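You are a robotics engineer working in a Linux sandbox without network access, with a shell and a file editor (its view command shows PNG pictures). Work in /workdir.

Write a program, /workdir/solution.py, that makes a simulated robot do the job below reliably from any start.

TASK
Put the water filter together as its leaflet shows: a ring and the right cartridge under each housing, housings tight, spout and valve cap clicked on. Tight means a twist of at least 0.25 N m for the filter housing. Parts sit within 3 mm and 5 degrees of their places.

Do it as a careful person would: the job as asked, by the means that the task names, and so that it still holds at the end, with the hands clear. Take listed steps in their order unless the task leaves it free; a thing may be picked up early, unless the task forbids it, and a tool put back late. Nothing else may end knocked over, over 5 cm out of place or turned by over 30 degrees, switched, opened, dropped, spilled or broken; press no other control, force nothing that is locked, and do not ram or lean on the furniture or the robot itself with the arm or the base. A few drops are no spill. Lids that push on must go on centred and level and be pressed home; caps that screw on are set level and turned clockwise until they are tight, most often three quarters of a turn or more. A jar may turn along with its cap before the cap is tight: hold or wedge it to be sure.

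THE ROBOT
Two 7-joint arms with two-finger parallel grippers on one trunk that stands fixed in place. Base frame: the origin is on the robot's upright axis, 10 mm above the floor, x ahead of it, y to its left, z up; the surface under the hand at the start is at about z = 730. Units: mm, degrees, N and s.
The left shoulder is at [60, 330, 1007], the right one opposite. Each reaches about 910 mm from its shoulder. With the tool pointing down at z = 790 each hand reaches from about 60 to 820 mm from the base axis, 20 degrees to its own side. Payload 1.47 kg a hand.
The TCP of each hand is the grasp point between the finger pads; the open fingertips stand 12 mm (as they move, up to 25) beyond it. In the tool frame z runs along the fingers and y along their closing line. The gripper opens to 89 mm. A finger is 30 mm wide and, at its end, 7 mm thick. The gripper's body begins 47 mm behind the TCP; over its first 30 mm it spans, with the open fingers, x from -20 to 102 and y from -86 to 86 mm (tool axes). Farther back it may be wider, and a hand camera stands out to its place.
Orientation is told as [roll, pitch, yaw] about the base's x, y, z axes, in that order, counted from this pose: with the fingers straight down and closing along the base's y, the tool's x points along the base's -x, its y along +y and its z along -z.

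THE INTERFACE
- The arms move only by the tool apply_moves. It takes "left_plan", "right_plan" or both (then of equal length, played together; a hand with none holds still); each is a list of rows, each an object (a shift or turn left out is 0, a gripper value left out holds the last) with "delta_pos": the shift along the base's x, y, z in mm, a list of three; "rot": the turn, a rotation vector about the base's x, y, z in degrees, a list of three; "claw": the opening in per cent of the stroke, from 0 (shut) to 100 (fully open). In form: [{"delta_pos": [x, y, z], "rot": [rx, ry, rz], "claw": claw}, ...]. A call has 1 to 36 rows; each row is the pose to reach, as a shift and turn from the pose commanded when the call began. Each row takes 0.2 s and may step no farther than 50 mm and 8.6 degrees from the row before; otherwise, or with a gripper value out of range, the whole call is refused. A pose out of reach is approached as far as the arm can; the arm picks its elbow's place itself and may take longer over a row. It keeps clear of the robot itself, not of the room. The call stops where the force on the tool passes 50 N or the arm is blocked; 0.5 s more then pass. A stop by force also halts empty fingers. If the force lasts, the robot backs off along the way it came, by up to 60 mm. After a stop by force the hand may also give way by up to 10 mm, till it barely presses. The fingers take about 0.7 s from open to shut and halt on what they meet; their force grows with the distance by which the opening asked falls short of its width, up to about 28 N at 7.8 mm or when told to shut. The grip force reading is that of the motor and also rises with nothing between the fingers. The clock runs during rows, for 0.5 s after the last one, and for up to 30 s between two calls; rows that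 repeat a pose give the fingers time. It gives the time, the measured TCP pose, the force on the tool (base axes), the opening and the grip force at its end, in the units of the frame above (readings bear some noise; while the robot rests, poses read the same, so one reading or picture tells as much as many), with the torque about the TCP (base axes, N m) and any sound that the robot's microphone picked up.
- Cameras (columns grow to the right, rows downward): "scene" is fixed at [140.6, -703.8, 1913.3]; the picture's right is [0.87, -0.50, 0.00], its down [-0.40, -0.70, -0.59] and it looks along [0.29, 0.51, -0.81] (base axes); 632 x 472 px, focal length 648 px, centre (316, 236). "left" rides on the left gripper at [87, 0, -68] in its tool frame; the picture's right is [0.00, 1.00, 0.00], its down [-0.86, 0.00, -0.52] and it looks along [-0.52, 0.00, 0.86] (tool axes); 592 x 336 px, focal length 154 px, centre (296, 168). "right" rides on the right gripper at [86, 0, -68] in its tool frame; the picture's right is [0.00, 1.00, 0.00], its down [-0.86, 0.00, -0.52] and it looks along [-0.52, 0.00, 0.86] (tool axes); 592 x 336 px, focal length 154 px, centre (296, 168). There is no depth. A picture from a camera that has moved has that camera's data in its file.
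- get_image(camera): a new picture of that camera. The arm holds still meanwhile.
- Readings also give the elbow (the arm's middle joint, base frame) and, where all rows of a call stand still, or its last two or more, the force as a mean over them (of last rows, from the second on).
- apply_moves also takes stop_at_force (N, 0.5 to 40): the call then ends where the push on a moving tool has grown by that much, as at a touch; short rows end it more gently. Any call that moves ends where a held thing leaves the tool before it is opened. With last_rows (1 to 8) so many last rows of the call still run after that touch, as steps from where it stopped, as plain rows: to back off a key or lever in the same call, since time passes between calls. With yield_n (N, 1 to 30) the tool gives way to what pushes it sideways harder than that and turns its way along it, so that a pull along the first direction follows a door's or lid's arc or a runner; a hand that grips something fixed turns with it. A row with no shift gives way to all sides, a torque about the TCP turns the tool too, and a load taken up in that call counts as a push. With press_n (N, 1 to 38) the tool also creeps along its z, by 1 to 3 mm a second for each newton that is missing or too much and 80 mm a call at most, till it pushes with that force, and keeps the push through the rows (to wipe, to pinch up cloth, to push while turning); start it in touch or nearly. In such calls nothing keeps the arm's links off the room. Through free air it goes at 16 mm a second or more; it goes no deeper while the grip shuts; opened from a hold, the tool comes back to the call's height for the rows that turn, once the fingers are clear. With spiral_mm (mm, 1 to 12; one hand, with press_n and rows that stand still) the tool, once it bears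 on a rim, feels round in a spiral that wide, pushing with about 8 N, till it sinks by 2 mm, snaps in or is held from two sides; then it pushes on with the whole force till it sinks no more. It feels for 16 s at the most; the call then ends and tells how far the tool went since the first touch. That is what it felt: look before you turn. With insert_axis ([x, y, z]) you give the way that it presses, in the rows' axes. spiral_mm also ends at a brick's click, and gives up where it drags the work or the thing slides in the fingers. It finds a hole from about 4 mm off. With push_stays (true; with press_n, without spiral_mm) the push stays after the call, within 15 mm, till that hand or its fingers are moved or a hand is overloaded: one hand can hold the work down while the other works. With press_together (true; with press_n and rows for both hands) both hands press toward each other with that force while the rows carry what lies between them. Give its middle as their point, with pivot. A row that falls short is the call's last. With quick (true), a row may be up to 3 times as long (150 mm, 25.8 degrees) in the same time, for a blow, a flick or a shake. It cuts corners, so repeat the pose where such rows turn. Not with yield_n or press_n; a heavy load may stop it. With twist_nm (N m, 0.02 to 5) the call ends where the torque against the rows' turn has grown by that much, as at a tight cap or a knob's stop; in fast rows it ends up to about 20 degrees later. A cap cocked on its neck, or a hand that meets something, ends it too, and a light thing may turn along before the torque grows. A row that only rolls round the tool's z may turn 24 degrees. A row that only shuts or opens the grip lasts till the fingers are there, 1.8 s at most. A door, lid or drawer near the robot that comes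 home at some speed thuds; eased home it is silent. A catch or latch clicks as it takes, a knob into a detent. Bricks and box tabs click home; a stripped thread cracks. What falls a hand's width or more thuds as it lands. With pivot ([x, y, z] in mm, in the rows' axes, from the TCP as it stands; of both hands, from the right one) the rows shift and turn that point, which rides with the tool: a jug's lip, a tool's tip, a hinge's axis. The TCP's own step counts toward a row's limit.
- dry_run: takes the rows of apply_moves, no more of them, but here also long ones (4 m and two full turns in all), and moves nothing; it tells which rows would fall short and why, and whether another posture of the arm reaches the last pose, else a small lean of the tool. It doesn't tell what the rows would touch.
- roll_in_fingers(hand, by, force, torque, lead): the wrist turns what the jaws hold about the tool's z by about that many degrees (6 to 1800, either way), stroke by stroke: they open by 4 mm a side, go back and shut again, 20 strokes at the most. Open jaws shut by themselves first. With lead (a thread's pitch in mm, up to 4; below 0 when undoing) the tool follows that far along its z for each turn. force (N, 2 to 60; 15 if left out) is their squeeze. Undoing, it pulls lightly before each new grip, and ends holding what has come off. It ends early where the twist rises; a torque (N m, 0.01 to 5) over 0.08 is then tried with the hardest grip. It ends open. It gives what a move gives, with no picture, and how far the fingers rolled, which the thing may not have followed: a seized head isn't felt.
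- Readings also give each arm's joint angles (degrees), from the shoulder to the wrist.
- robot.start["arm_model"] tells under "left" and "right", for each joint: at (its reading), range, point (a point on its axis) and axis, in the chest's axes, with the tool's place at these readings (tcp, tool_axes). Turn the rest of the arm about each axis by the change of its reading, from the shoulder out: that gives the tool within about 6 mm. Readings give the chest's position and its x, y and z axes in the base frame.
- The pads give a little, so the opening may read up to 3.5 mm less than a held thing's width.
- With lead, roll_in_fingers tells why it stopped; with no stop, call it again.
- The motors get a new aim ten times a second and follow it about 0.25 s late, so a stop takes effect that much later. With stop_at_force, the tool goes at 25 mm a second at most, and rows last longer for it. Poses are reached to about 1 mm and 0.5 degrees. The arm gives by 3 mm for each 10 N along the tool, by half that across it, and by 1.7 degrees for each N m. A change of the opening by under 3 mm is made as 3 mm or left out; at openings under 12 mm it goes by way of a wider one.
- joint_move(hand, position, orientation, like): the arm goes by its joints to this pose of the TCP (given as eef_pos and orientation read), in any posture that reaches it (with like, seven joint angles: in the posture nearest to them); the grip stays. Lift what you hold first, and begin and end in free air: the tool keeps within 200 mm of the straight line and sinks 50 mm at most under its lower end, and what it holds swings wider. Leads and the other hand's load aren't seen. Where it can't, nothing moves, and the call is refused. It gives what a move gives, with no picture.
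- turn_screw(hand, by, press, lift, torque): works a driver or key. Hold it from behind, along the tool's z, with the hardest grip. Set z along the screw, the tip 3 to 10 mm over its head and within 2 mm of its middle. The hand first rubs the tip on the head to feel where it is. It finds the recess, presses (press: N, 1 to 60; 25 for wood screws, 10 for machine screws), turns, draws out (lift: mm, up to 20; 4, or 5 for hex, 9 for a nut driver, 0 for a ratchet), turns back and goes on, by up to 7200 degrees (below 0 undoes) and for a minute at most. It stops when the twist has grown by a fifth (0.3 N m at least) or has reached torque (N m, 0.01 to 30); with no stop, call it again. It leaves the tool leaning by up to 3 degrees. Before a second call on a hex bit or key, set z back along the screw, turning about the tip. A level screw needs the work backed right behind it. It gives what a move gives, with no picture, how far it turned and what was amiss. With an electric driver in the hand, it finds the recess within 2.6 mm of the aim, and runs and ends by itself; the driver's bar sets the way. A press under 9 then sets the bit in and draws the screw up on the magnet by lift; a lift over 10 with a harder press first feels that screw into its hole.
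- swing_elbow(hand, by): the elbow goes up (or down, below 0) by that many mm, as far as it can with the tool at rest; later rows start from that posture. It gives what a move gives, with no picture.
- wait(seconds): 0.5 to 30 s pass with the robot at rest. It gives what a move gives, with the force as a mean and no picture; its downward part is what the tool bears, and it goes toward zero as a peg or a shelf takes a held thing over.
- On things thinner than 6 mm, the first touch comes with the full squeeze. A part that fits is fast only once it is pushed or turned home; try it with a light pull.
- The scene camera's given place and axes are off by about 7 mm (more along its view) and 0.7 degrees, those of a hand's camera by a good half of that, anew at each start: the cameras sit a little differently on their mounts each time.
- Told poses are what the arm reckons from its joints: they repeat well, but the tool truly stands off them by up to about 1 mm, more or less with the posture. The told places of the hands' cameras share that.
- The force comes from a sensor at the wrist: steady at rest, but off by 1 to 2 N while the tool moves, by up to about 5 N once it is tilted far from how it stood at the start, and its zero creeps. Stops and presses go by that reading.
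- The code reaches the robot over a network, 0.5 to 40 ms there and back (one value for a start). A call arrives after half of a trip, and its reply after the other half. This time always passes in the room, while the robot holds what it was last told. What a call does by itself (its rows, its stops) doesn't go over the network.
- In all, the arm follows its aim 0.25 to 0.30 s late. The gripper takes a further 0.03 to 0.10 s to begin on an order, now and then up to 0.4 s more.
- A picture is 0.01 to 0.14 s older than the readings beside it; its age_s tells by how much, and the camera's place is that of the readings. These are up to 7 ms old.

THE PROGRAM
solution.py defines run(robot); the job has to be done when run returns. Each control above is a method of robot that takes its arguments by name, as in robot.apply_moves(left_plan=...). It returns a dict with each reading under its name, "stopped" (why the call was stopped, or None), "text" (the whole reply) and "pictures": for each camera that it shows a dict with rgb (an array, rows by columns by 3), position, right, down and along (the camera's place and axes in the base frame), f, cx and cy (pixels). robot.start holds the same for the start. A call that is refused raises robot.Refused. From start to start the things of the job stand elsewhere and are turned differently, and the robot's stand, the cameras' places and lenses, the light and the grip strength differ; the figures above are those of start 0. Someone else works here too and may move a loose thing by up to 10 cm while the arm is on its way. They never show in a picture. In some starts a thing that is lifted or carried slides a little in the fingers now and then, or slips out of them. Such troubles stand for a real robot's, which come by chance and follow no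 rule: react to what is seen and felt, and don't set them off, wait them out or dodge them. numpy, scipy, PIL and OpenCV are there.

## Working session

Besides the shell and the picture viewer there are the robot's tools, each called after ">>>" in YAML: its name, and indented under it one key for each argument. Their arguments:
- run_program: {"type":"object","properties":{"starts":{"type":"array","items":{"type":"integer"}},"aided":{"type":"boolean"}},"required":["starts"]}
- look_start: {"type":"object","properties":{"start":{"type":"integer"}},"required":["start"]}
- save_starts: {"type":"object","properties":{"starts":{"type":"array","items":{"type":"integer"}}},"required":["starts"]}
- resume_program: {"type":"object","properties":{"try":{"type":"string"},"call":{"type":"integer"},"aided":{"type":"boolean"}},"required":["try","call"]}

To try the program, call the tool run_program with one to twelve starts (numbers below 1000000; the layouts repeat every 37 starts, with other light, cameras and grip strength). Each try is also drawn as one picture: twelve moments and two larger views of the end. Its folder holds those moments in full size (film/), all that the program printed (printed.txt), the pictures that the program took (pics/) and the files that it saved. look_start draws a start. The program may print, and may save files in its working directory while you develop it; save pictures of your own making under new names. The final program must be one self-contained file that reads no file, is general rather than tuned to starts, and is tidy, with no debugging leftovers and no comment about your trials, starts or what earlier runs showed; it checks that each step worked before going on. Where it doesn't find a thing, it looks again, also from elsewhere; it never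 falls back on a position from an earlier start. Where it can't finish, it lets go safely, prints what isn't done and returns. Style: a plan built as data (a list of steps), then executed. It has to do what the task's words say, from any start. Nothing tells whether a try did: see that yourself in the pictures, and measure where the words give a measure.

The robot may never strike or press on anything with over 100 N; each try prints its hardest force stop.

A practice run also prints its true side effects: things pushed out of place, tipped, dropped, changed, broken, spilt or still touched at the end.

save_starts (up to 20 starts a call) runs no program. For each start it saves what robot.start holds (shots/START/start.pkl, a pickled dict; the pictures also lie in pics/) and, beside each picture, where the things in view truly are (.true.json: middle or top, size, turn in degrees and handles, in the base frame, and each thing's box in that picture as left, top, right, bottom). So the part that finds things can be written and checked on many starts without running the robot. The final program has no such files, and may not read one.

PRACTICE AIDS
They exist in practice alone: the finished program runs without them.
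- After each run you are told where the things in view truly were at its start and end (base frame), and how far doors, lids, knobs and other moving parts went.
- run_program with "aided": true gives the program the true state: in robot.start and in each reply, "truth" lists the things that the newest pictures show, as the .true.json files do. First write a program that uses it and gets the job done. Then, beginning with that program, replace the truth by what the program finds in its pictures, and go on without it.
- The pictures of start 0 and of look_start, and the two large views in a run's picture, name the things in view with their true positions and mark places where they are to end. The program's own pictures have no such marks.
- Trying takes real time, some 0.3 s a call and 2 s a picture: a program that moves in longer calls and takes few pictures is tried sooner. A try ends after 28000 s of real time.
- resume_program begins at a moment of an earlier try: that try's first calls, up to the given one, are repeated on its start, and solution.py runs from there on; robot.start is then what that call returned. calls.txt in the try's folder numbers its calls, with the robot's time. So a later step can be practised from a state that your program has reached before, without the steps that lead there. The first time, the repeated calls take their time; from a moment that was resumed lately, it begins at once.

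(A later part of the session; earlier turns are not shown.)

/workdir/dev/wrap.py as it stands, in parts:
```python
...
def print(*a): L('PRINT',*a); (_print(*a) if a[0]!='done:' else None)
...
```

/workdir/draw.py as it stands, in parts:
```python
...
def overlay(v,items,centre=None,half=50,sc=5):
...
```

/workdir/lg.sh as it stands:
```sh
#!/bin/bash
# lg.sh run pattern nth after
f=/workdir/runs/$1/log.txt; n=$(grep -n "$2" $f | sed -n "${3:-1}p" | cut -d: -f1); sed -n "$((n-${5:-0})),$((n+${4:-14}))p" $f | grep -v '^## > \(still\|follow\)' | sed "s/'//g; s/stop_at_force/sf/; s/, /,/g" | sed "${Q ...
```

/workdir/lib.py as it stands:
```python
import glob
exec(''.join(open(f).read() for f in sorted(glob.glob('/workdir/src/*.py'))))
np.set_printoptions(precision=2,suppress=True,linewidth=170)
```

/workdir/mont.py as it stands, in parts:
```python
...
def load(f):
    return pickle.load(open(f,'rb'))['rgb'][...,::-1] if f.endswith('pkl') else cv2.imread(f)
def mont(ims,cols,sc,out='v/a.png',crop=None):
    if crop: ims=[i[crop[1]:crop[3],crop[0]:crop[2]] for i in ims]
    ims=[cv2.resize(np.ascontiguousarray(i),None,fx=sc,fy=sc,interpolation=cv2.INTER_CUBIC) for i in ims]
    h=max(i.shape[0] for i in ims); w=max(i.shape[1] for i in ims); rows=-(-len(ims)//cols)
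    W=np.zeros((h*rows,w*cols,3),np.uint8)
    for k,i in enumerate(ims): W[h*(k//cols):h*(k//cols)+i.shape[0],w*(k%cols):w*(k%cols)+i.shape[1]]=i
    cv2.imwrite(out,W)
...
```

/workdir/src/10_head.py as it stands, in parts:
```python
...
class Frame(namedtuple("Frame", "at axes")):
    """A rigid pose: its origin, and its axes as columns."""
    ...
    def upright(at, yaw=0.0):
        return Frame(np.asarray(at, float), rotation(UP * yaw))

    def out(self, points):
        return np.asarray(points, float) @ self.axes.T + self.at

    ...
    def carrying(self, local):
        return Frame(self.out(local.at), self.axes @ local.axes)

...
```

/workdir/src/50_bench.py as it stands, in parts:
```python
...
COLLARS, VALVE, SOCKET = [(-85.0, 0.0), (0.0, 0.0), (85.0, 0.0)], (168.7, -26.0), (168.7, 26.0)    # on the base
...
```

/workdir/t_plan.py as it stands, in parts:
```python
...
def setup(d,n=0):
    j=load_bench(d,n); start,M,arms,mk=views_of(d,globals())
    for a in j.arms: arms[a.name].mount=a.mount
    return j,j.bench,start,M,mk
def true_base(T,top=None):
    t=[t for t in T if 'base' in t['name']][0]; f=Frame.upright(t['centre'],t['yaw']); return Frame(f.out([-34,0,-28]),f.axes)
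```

View /workdir/v/a.png

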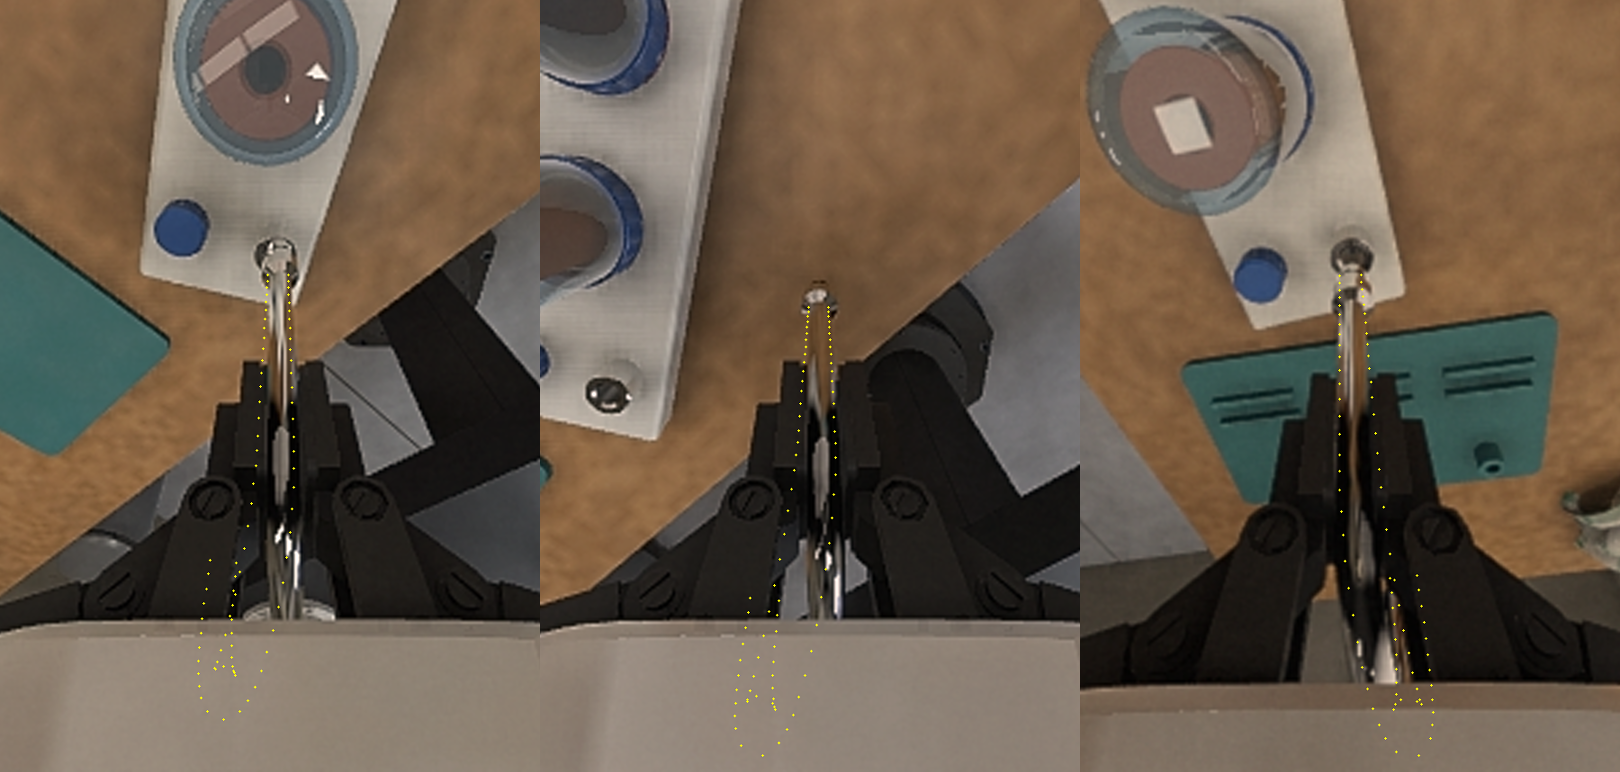

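```bash
cd /workdir && g(){ echo "== $1"; W=${W:-150} ./lg.sh 011_start$1 "$2" ${3:-1} ${4:-3} ${5:-16}; }; g 10 'pick valve' 1 19 0 | tail -12; g 17 'pick spout' 1 22 0; for s in 0 8 17 27 32; do grep -B1 "heard" runs/011_start$s/log.txt | grep -v "heard\|--" | grep -o "F\[[^]]*\]" | tr '\n' ' '; echo; done; grep -h "< insert\|> pick\|spiral" runs/011_start*/log.txt | awk '/pick/{k=$4;n=0} /spiral/{n++} /insert/{a[k]=a[k]" "$5(n?"s"n:"")} END{for(k in a)print k,a[k]}'
```

```text
233 t649 r 1  -> [501.6,-449.8,761.7] [0.3,-15.2,164.9] F[0.4,-0.1,0.2] Tz-0.02 g26.9/28.1 
234 t651 r 5  -> [501.4,-449.6,789.5] [-0.2,-15.0,165.0] F[0.6,-0.1,-0.6] Tz-0.02 g26.9/28.0 
## < pick (([ 7.2, 0. ,28.6]),([-15. ,  0.3,-55.3]))
## > insert 
235 t658 r 32  -> [709.8,-33.3,827.2] [-0.1,-15.1,-44.9] F[0.1,0.5,-0.5] Tz-0.04 g26.9/28.0 
236 pic right #42
## > sight_load ERR [-0.8  0.4  0.2] tilt 0.4/0
## < sight_load (([ 7.2, 0. ,28.6]),([-15. ,  0.3,-55.3]),0.25,ERR [-0.8  0.4  0.2] tilt 0.4/0)
## < follow_base (([ 619.6,-135.5, 760.2]),59.2,share 0.65,[([619.0,-136.0,760.0],59.0)])
237 t659 r 2  -> [710.8,-33.4,819.9] [0.3,-15.4,-45.0] F[0.2,0.3,-0.7] Tz-0.04 g26.9/28.0 
238 t660 r 2  -> [710.1,-31.4,815.0] [-0.6,-14.9,-44.8] F[2.0,2.4,1.1] Tz-0.05 g26.9/27.7 
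239 t661 r 7 {sf: 4.0} -> [710.7,-30.2,814.2] [0.1,-15.2,-45.0] F[1.8,1.7,-0.4] Tz-0.03 g26.9/28.4 ["STOP 3 (right hand): force
== 17
## > pick spout [ 769.2 -266.2  822.7] ease 12.1 right lean 42/41 roll -106/85 goal [691.   96.1 770.8]
329 t790 r 16  -> [768.8,-265.9,946.3] [-0.1,41.9,110.0] F[0.4,-0.3,-0.4] Tz-0.03 g48.8/0.0 
330 pic right #66
## < still_there (False,0.46,ERR [-0.6 -1.5 -1.2] tilt 1.6/1)
## > find_again 
331 t792 r 8  -> [769.7,-265.7,938.9] [0.1,20.1,135.4] F[-0.1,0.1,-0.2] Tz0.0 g88.8/0.0 
332 pic right #67
333 t796 r 18  -> [769.3,-267.1,939.5] [-0.2,20.0,-124.9] F[-0.4,0.4,-0.3] Tz-0.03 g88.8/0.1 
334 pic right #68
## < find_again (([ 770.9,-266. , 822.8]),0.43,ERR [ 1.  -0.6 -0.7] tilt 0.7/1)
## PRINT spout clicked on: the spout has moved
## > recover 
335 t798 r 4  -> [769.0,-266.8,980.0] [-0.2,20.0,-125.0] F[-0.2,0.5,-0.1] Tz-0.03 g88.8/0.1 
## > pick spout [ 770.9 -266.   822.8] ease 11.6 right lean 42/42 roll -106/86 goal [691.   96.1 770.8]
336 t803 r 22  -> [770.4,-265.5,945.3] [-0.2,41.8,109.0] F[0.4,-0.1,-0.3] Tz-0.03 g48.8/0.0 
337 pic right #69
## < still_there (True,0.54,ERR [-0.8 -1.1 -1.6] tilt 2.2/1)
338 t804 r 2  -> [769.2,-266.8,931.6] [0.5,42.2,109.4] F[0.2,-0.3,0.0] Tz-0.01 g23.6/0.1 
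339 t806 r 22 {sf: 4.0} -> [769.5,-267.4,908.7] [-0.1,42.3,109.1] F[0.3,-0.4,-0.3] Tz-0.02 g23.6/0.1 ["STOP 7 (right hand): force
340 t808 r 2  -> [768.5,-265.5,945.9] [-0.2,41.8,109.0] F[0.3,-0.1,-0.3] Tz-0.03 g23.6/0.0 
## > find_again 
F[-3.3, -2.9, 11.9] F[-0.8, -0.7, 1.4] 
F[-1.4, -3.0, 21.3] F[-2.1, -4.0, 23.4] 
F[-2.6, -0.4, 23.6] 
F[-7.4, 0.8, 21.4] F[-6.0, 0.8, 25.5] 
F[-3.2, -2.4, 12.4] 
sealing  47.2 46.2 47.4 46.7 47.2 46.8 48.3 48.8 48.1 46.7 47.7 48.3 46.8 49.0 48.8 46.0 45.6 46.3 49.0 45.8 48.3 47.4 47.4 46.9
ceramic  30.9 30.6 31.8 31.0 2s1 2s2 2s3 2s4 31.1 31.6 32.1
spout  2s1 34.4s1 2s1 2s2 35.1s2 2s1 33.6s1
cotton  31.7 2s1 2s2 2s3 2s4 34.5s4 32.0 2s1 34.5s1 32.0 32.2 2s1 34.2s1
carbon  31.5 30.9 31.2 30.9 31.5 32.2 32.1
valve  36.4 2s1 2s2 2s3 34.0s3 2s1 36.1s1 2s1 36.1s1 2s1 36.6s1 2s1 36.4s1 2s1 2s2 33.3s2 36.2 2s1 37.8s1
housing  42.8 41.9 42.4 40.3 42.6 43.1 2s1 44.7s1 41.9 41.9 42.2 2s1 2s2 2s3 2s4 2s5 2s6 41.9 42.0 41.9 41.4 41.8 42.3 42.0 42.8 42.5 42.9 41.9
```

```bash
cd /workdir && cat > t_x.py <<'E'
from t_plan import *; from draw import *; from mont import mont
ims=[]
for d in (0,8,10,17,27,32,35):
    j,b,start,M,mk=setup(f'011_start{d}')
    for m in M:
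        if 'held' in m and ('cotton' in m['held'][0] or d==32 and 'ceramic' in m['held'][0] and m['n']<150):
            v=mk(m); k=KIND[m['held'][0]]; ims.append(overlay(v,[(k.shapes,v.tool.carrying(Frame(*m['held'][1])))],None,sc=3)[330:830,700:1080])
mont(ims,4,1)
import json
for s in range(37):
    st=pickle.load(open(f'shots/{s}/start.pkl','rb')); T=[t for f in glob.glob(f'shots/{s}/pics/*.true.json')+glob.glob(f'shots/{s}/*.true.json') for t in (lambda x:x if isinstance(x,list) else x['things'])(json.load(open(f)))]
    try:
        f=true_base(T); p=f.out((*SOCKET,0)); q=f.out((*VALVE,0)); sp=[t for t in T if 'spout' in t['name']][0]; h=Frame.upright(sp['centre'],sp['yaw']).out([-36,0,0])
        print(s,*[round(min(np.hypot(x[0]-60,x[1]-y) for y in (330,-330))) for x in (p,q,h)],end=' | ')
    except Exception as e: print(s,e,end=' | ')
E
python t_x.py
```

```text
0 515 532 687 | 1 564 521 601 | 2 651 658 611 | 3 466 421 499 | 4 533 483 742 | 5 612 663 624 | 6 669 640 590 | 7 592 556 603 | 8 490 529 661 | 9 674 659 625 | 10 688 717 749 | 11 446 471 696 | 12 626 677 677 | 13 455 460 685 | 14 365 401 558 | 15 635 586 563 | 16 534 578 553 | 17 678 675 707 | 18 758 717 658 | 19 344 306 547 | 20 717 735 615 | 21 577 596 498 | 22 437 461 490 | 23 367 362 546 | 24 440 460 596 | 25 413 461 557 | 26 585 582 551 | 27 570 518 639 | 28 448 472 558 | 29 630 580 620 | 30 637 596 630 | 31 353 330 523 | 32 645 595 682 | 33 552 501 487 | 34 633 672 650 | 35 690 728 700 | 36 636 678 542 | 
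```

View /workdir/v/a.png

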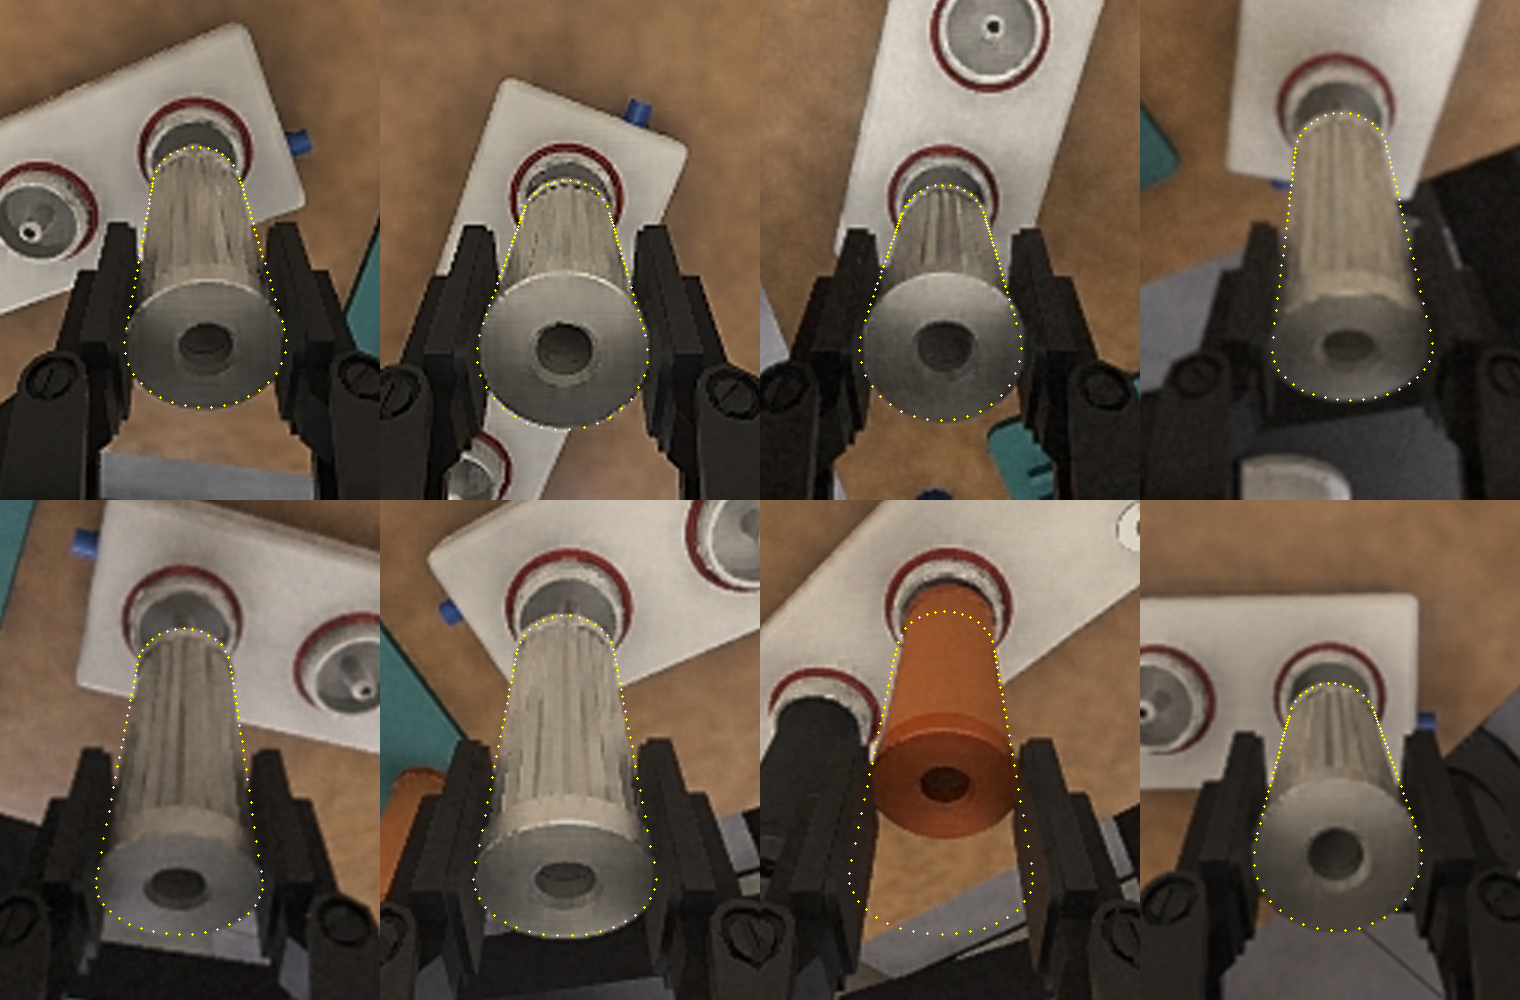

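```bash
cd /workdir && for s in 0 8 10 17 27 32 35; do grep "> pick\|spiral\|< sight\|^[0-9].*stop_at" runs/011_start$s/log.txt | awk -v s=$s '/> pick/{k=$4} /< sight/{e=$0; sub(/.*ERR/,"",e)} /stop_at/{t=substr($2,2)} /spiral/&&k!="housing"&&k!="ceramic"{x=$0; sub(/.*first touch: /,"",x); sub(/\].*/,"]",x); print s,k,substr($2,2)-t "s",x,e}'; done; W=330 ./lg.sh 011_start0 'heard' 2 0 0; grep "check_ring (" runs/011*/log.txt | sed 's/.*start//; s/.log.*array(/ /' | cut -c1-90
```

```text
8 cotton 12s [4.3, -0.2, -25.6]  [ 6.4 -0.4  2.3] tilt 7.7/0')
8 valve 9s [-0.2, 0.2, 0.2]  [ 0.6 -0.2  0.7] tilt 1.5/1')
8 spout 12s [2.0, -5.9, -16.9]  [ 6.2 -4.3 -3.1] tilt 0.6/0')
10 cotton 15s [0.0, 7.4, -25.9]  [1.3 7.2 4.3] tilt 8.1/0')
10 cotton 17s [-3.4, 0.4, -0.1]  [1.3 7.2 4.3] tilt 8.1/0')
10 cotton 17s [1.8, 2.0, 0.2]  [1.3 7.2 4.3] tilt 8.1/0')
10 cotton 18s [-4.6, 1.0, -0.1]  [1.3 7.2 4.3] tilt 8.1/0')
10 valve 18s [4.2, -2.3, 0.0]  [-0.8  0.4  0.2] tilt 0.4/0')
10 valve 16s [7.0, 9.1, -1.4]  [-0.8  0.4  0.2] tilt 0.4/0')
10 valve 8s [9.5, 3.7, -11.4]  [-0.8  0.4  0.2] tilt 0.4/0')
10 valve 3s [-0.2, 0.0, -7.5]  [ 0.4 -0.3 -0.4] tilt 0.5/0')
17 valve 5s [-1.1, -1.3, -8.3]  [ 0.5  0.4 -0.8] tilt 0.2/0')
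27 cotton 19s [-3.8, 0.4, -0.2]  [-3.5 -0.4  1.3] tilt 1.4/1')
27 valve 7s [-3.3, 0.5, 0.1]  [-0.5 -0.4 -0.7] tilt 0.3/0')
27 spout 9s [-0.4, 4.4, -18.4]  [ 1.6  3.1 -1.6] tilt 1.5/1')
32 valve 3s [-0.4, -0.8, -8.0]  [ 1.1 -0.9  0.1] tilt 0.1/0')
32 spout 10s [6.5, -8.5, -0.4]  [2.4 2.9 3.7] tilt 1.0/0')
32 spout 8s [2.1, -4.3, -20.1]  [2.4 2.9 3.7] tilt 1.0/0')
35 valve 17s [5.2, 8.7, -2.1]  [ 0.7 -0.8 -1.2] tilt 0.5/0')
35 valve 19s [3.3, 9.4, -8.7]  [ 0.7 -0.8 -1.2] tilt 0.5/0')
338 t810 r 1  -> [436.6,-83.5,859.2] [-0.2,6.1,141.2] F[-0.3,-0.3,0.3] Tz-0.01 g18.9/0.1 [heard: thud]
0 [-1. , -0.7,  1.4]), 'ERR [ 0.6 -0.6  2.1] tilt 1.4/0')
0 [-0.6, -0.1,  0.6]), 'ERR [0.2 0.2 1.2] tilt 1.5/0')
0 [-0.1, -0.7,  1.5]), 'ERR [ 0.6 -0.2  2.2] tilt 2.9/0')
10 [-0.1,  0.3,  0.6]), 'ERR [-0.2 -0.5  0.8] tilt 3.1/0')
10 [ 0.3, -0.5,  0.8]), 'ERR [-0.1 -0.7  1.1] tilt 2.3/0')
10 [ 0.3, -0.3,  1.7]), 'ERR [-0.3 -0.3  1.9] tilt 2.4/0')
17 [ 0.6,  0.3, -0.7]), 'ERR [ 0.5  0.7 -1. ] tilt 4.5/0')
17 [ 0.2,  0.8, -0.6]), 'ERR [ 0.3  0.2 -0.8] tilt 2.9/0')
17 [ 0.7, -0.2,  0.8]), 'ERR [ 0.6 -0.4  0.6] tilt 1.8/0')
27 [-0.8,  0.1,  0.7]), 'ERR [-0.5  0.  -0.3] tilt 1.5/0')
27 [-0.1,  0.5,  0.3]), 'ERR [-0.5 -0.1 -0.8] tilt 1.0/0')
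27 [-0.4, -0. ,  0.8]), 'ERR [ 0.1 -0.1 -0.2] tilt 2.4/0')
32 [0.2, 0.4, 2.6]), 'ERR [0.4 0.3 3. ] tilt 2.5/0')
32 [-0.7, -0.3,  1.3]), 'ERR [0.5 0.2 1.7] tilt 1.5/0')
32 [ 0.7, -0.3,  1. ]), 'ERR [ 0.7 -0.   1.4] tilt 0.5/0')
35 [-0.2,  0.6,  0.8]), 'ERR [ 0.2  0.3 -0.4] tilt 2.7/0')
35 [0.4, 0.2, 0.5]), 'ERR [-0.3  0.  -0.7] tilt 2.1/0')
35 [ 0.7, -0.4,  0.4]), 'ERR [-0.3 -0.  -0.8] tilt 0.4/0')
8 [0.7, 0.1, 0.8]), 'ERR [-0.2  0.4  0.1] tilt 3.7/0')
8 [-1. , -0.2,  1.2]), 'ERR [0.3 0.  0.5] tilt 1.9/0')
8 [-0.1,  0.5,  1.1]), 'ERR [-0.1  0.4  0.4] tilt 1.7/0')
```

```bash
cd /workdir && ls && wc -l src/*.py && cat build.sh && cat src/10_head.py src/20_arm.py
```

```text
build.sh
cal9.pkl
data.py
dev
draw.py
ed.py
geo1.py
lg.sh
lib.py
mont.py
pics
runs
shots
solution.py
src
start0
t_cal.py
t_close.py
t_col.py
t_dims.py
t_moves.py
t_parts.py
t_plan.py
t_post.py
t_rail.py
t_show.py
t_sp.py
t_sp2.py
t_stock.py
t_x.py
tr.py
v
  121 src/10_head.py
  205 src/20_arm.py
  275 src/30_view.py
  127 src/40_parts.py
  170 src/50_bench.py
  165 src/60_plan.py
  403 src/70_job.py
 1466 total
#!/bin/bash
cd /workdir
if [ "$1" = final ]; then cat src/*.py > solution.py; else (cat src/*.py dev/log.py; echo "ONLY=${1:-None}"; cat dev/wrap.py; [ -n "$2" ] && cat dev/$2.py) > solution.py; fi
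python -c "exec(open('solution.py').read())" && wc -l solution.py
"""Assemble the three-stage water filter as its leaflet shows.

The hand cameras are calibrated on the outlines of the filter base and the two boards, and every
part is located by fitting its outline.  PLAN lists the leaflet's steps.  Each step is a loop of
look, carry, fasten and check, so a part that lies down, is out of one hand's reach, has been
moved or has slipped is simply taken up again from where it is seen.

Units: mm, degrees, N and N m, in the robot's base frame unless a name says otherwise.
"""
from collections import namedtuple
from functools import cached_property
from itertools import product

import cv2
import numpy as np
from scipy import ndimage
from scipy.optimize import least_squares
from scipy.spatial.transform import Rotation


class Trouble(Exception):
    """An action did not work out."""


class Lost(Trouble):
    """The bench is no longer as it was last seen."""


# ---------------------------------------------------------------- geometry

UP = np.array([0.0, 0.0, 1.0])


def unit(v):
    return v / np.maximum(np.linalg.norm(v, axis=-1, keepdims=True), 1e-9)


def wrap(angle):
    return (angle + 180.0) % 360.0 - 180.0


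def bearing(v):
    return np.degrees(np.arctan2(v[..., 1], v[..., 0]))


def toward(angle):
    """The level unit vector(s) with that bearing."""
    a = np.radians(angle)
    return np.stack([np.cos(a), np.sin(a), np.zeros_like(a)], axis=-1)


def rotation(vector):
    return Rotation.from_rotvec(np.asarray(vector, float), degrees=True).as_matrix()


def flat_distance(a, b):
    return np.linalg.norm((a - b)[..., :2], axis=-1)


def ramp(x, zero, one):
    return np.clip((x - zero) / (one - zero), 0.0, 1.0)


class Frame(namedtuple("Frame", "at axes")):
    """A rigid pose: its origin, and its axes as columns."""

    @staticmethod
    def upright(at, yaw=0.0):
        return Frame(np.asarray(at, float), rotation(UP * yaw))

    def out(self, points):
        return np.asarray(points, float) @ self.axes.T + self.at

    def into(self, points):
        return (points - self.at) @ self.axes

    def carrying(self, local):
        return Frame(self.out(local.at), self.axes @ local.axes)

    def seen_from(self, other):
        return Frame(other.into(self.at), other.axes.T @ self.axes)

    def nudged(self, change):
        """Shifted by change[:3] and turned about its origin by change[3:]."""
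        return Frame(self.at + change[:3], rotation(change[3:]) @ self.axes)

    def shifted(self, shift):
        return Frame(self.at + shift, self.axes)

    @property
    def axis(self):
        return self.axes[:, 2]

    @property
    def yaw(self):
        return float(bearing(self.axes[:, 0]))

    @property
    def tilt(self):
        return float(np.degrees(np.arccos(np.clip(self.axes[2, 2], -1, 1))))


class Pose(namedtuple("Pose", "at turn lean")):
    """A tool pose whose closing line is level.

    turn is the bearing of the camera's side; a positive lean points the fingers to that side.
    """

    @property
    def frame(self):
        side, a = toward(self.turn), np.radians(self.lean)
        x, z = side * np.cos(a) + UP * np.sin(a), side * np.sin(a) - UP * np.cos(a)
        return Frame(self.at, np.column_stack([x, toward(self.turn - 90.0), z]))

    def shifted(self, shift):
        return Pose(self.at + shift, self.turn, self.lean)

    def at_height(self, z):
        return self.shifted(UP * (z - self.at[2]))


# ---------------------------------------------------------------- the arms

FULL_GAP = 88.8
LOOK_DOWN = 31.0            # the lean at which a hand's camera looks straight down
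CAMERA = np.array([86.5, 0.0, -68.0])
UPPER_ARM, FOREARM, WRIST_OFFSET, TOOL_LENGTH = 297.6, 351.1, 76.0, 247.0
MAX_ROWS = 36

# The arm's bearing, the wrist's room outward and inward, and the wrist's two angles.
Posture = namedtuple("Posture", "heading far near bend roll")


def tip_length(gap):
    """How far the fingertips stand beyond the TCP: they swing on 55 mm links."""
    return np.sqrt(55.0 ** 2 - (gap / 2 - 8.9) ** 2) - 30.0


def hand_boxes(gap):
    """The hand as boxes (x, y and z ranges) in the tool frame; the fingers come first."""
    half, tip = gap / 2, tip_length(gap)
    finger = [((-15, 15), (half, half + 8), (tip - 18, tip)),
              ((-15, 15), (half, half + 14), (tip - 38, tip - 18)),
              ((-15, 15), (half + 2, half + 24), (tip - 52, tip - 38)),
              ((-15, 15), (half / 2 + 8, half + 38), (-85, tip - 52))]
    boxes = [(x, sorted(side * np.array(y)), z) for x, y, z in finger for side in (1, -1)]
    return np.array(boxes + [((-22, 22), (-50, 50), (-75, -46)),
                             ((-60, 38), (-25, 25), (-125, -73)),
                             ((-38, 38), (-52, 52), (-150, -75)),
                             ((-42, 42), (-60, 60), (-180, -150)),
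                             ((-50, 50), (-55, 55), (-290, -180)),
                             ((68, 103), (-14, 14), (-90, -48))], float)


class Arm:
    """One arm with its gripper and camera."""

    def __init__(self, link, name):
        self.link, self.name = link, name
        self.side = 1.0 if name == "left" else -1.0
        start = link.robot.start
        chest = Frame(np.array(start["chest position"]), np.array(start["chest axes"]).T)
        self.shoulder = chest.out(start["arm_model"][name]["point"][0])
        self.mount = np.zeros(6)    # the camera's error of place and turn, in its own axes
        self.idle = np.zeros(3)     # the force that was last read in free air
        self.parked = True

    def read(self, what):
        return np.array(self.link.last[f"{self.name}_{what}"], float)

    @property
    def gap(self):
        return float(self.read("finger_gap"))

    @property
    def push(self):
        return self.read("force") - self.idle

    @property
    def frame(self):
        turned = Rotation.from_euler("xyz", self.read("orientation"), degrees=True).as_matrix()
        return Frame(self.read("eef_pos"), turned @ np.diag([-1.0, 1.0, -1.0]))

    @property
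    def pose(self):
        at, axes = self.frame
        return Pose(at, float(bearing(axes[:, 1])) + 90.0,
                    float(np.degrees(np.arctan2(axes[2, 0], -axes[2, 2]))))

    def posture(self, pose):
        """How the arm stands at a pose when its elbow is up."""
        x, y, along = pose.frame.axes.T
        hub = pose.at - TOOL_LENGTH * along - self.shoulder
        forearm = toward(bearing(hub))
        for _ in range(3):
            offset = unit(forearm - along * (forearm @ along))
            wrist = hub - WRIST_OFFSET * offset
            span, outward = np.linalg.norm(wrist), toward(bearing(wrist))
            cosine = (FOREARM ** 2 + span ** 2 - UPPER_ARM ** 2) / (2 * FOREARM * span)
            rise = np.arcsin(wrist[2] / span) - np.arccos(np.clip(cosine, -1, 1)) - np.radians(12.75)
            bend = 90 + np.degrees(rise - np.arctan2(along @ outward, -along[2]))
            if bend > 5:
                forearm = outward * np.cos(rise) + UP * np.sin(rise)
        return Posture(bearing(wrist), UPPER_ARM + FOREARM - span, wrist @ outward - 140, bend,
                       np.degrees(np.arctan2(offset @ y, offset @ x)))

    def slack(self, pose):
        """How far a pose lies inside the arm's reach and the wrist's range; below 0, outside."""
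        _, far, near, bend, roll = self.posture(pose)
        return min(far - 6, near, 2 * (bend - 18), 155 - bend, 0.7 * (155 - abs(roll)))

    def eased(self, pose):
        """A pose close by that neither stretches the arm out nor straightens the wrist."""
        for _ in range(40):
            heading, far, near, bend, _ = self.posture(pose)
            if (bend < 15 or near < -20) and abs(pose.lean) > 2:
                pose = pose._replace(lean=pose.lean - 2 * np.sign(pose.lean))
            elif far < 4:
                pose = pose.shifted(-4 * toward(heading))
            else:
                break
        return pose

    def park_pose(self):
        at = self.shoulder + [310.0, 110.0 * self.side, 30.0]
        return Pose(at, 0.0, LOOK_DOWN - 6)

    def untangle(self):
        """Go to the parking place, with the elbow up and the wrist in the middle of its range."""
        pose = self.park_pose()
        angles = Rotation.from_matrix(pose.frame.axes @ np.diag([-1.0, 1.0, -1.0]))
        swing = -self.side * float(self.posture(pose).heading)
        self.link.call("joint_move", hand=self.name, position=pose.at.tolist(),
                       orientation=angles.as_euler("xyz", degrees=True).tolist(),
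                       like=[swing, -35, 0, 125, 0, 60, swing])

    def turn_between(self, first, second):
        """The turn from one pose to another that does not cross the end of the wrist's range."""
        swing, *_, roll = np.subtract(self.posture(second), self.posture(first))
        return swing + roll + wrap(second.turn - first.turn - swing - roll)

    def rows_to(self, poses, step, turn_step):
        origin, last, rows = self.frame, self.pose, []
        for pose in poses:
            shift, turn, lean = pose.at - last.at, self.turn_between(last, pose), pose.lean - last.lean
            size = max(np.linalg.norm(shift) / step, np.hypot(turn, lean) / turn_step)
            shares = list(np.arange(1, np.ceil(size) + 1) / max(np.ceil(size), 1)) or [1.0]
            if size > 1:
                shares.insert(-1, 1 - 0.25 / len(shares))
            for s in shares:
                at, axes = Pose(last.at + s * shift, last.turn + s * turn, last.lean + s * lean).frame
                spin = Rotation.from_matrix(axes @ origin.axes.T).as_rotvec(degrees=True)
                rows.append({"delta_pos": (at - origin.at).tolist(), "rot": spin.tolist()})
            last = pose
        return rows

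    def play(self, rows, **options):
        """Run rows of any number; tells whether something stopped them."""
        shift, turn = np.zeros(3), Rotation.identity()
        for first in range(0, len(rows), MAX_ROWS):
            plan = []
            for row in rows[first:first + MAX_ROWS]:
                at = np.array(row.get("delta_pos", np.zeros(3)))
                spin = Rotation.from_rotvec(row.get("rot", np.zeros(3)), degrees=True)
                plan.append({**row, "delta_pos": (at - shift).tolist(),
                             "rot": (spin * turn.inv()).as_rotvec(degrees=True).tolist()})
            if self.link.call("apply_moves", **{f"{self.name}_plan": plan}, **options)["stopped"]:
                return True
            shift, turn = at, spin
        return False

    def move(self, *poses, gap=None, step=42.0):
        """Move through free air."""
        for way in (poses, poses[-1:]):
            rows = self.rows_to(way, step, 7.5)
            rows.append(dict(rows[-1]))
            if gap is not None:
                rows[0]["claw"] = min(100.0, 100.0 * gap / FULL_GAP)
            if self.play(rows):
                raise Trouble(f"the {self.name} arm was stopped on its way")
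            miss = np.linalg.norm(self.frame.at - poses[-1].at)
            if miss < 3:
                break
        if miss > 8:
            raise Trouble(f"the {self.name} arm fell short")
        self.idle = self.read("force")

    def bear_down(self, force):
        """Take one step toward pushing straight down with that force; tells whether it is reached."""
        excess = self.push - force * UP
        step = np.clip(excess * [0.2, 0.2, 0.45], -2.5, 8)
        return np.linalg.norm(excess) < 2.5 or self.play([{"delta_pos": step.tolist()}] * 2)

    def relax(self):
        for _ in range(10):
            if self.bear_down(0):
                return

    def feel_to(self, pose, force, step=5.0):
        """Move slowly; tells whether the hand met that force on the way."""
        return self.play(self.rows_to([pose], step, 4.0), stop_at_force=force)

    def picture(self):
        return View(self, self.link.call("get_image", camera=self.name)["pictures"][self.name])

    def set_gap(self, gap):
        claw = float(np.clip(100.0 * gap / FULL_GAP, 0, 100))
        self.link.call("apply_moves", **{f"{self.name}_plan": [{"claw": claw}]})


class Link:
    """The way to the robot; it keeps the last readings and what has been heard."""

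    def __init__(self, robot):
        self.robot, self.last, self.heard = robot, robot.start, ""

    def call(self, control, **arguments):
        try:
            reply = getattr(self.robot, control)(**arguments)
        except self.robot.Refused as refusal:
            raise Trouble(f"{control} was refused: {refusal}") from refusal
        self.last = {**self.last, **reply}
        self.heard += " ".join(line for line in reply["text"].splitlines() if line.startswith("heard"))
        return reply
```

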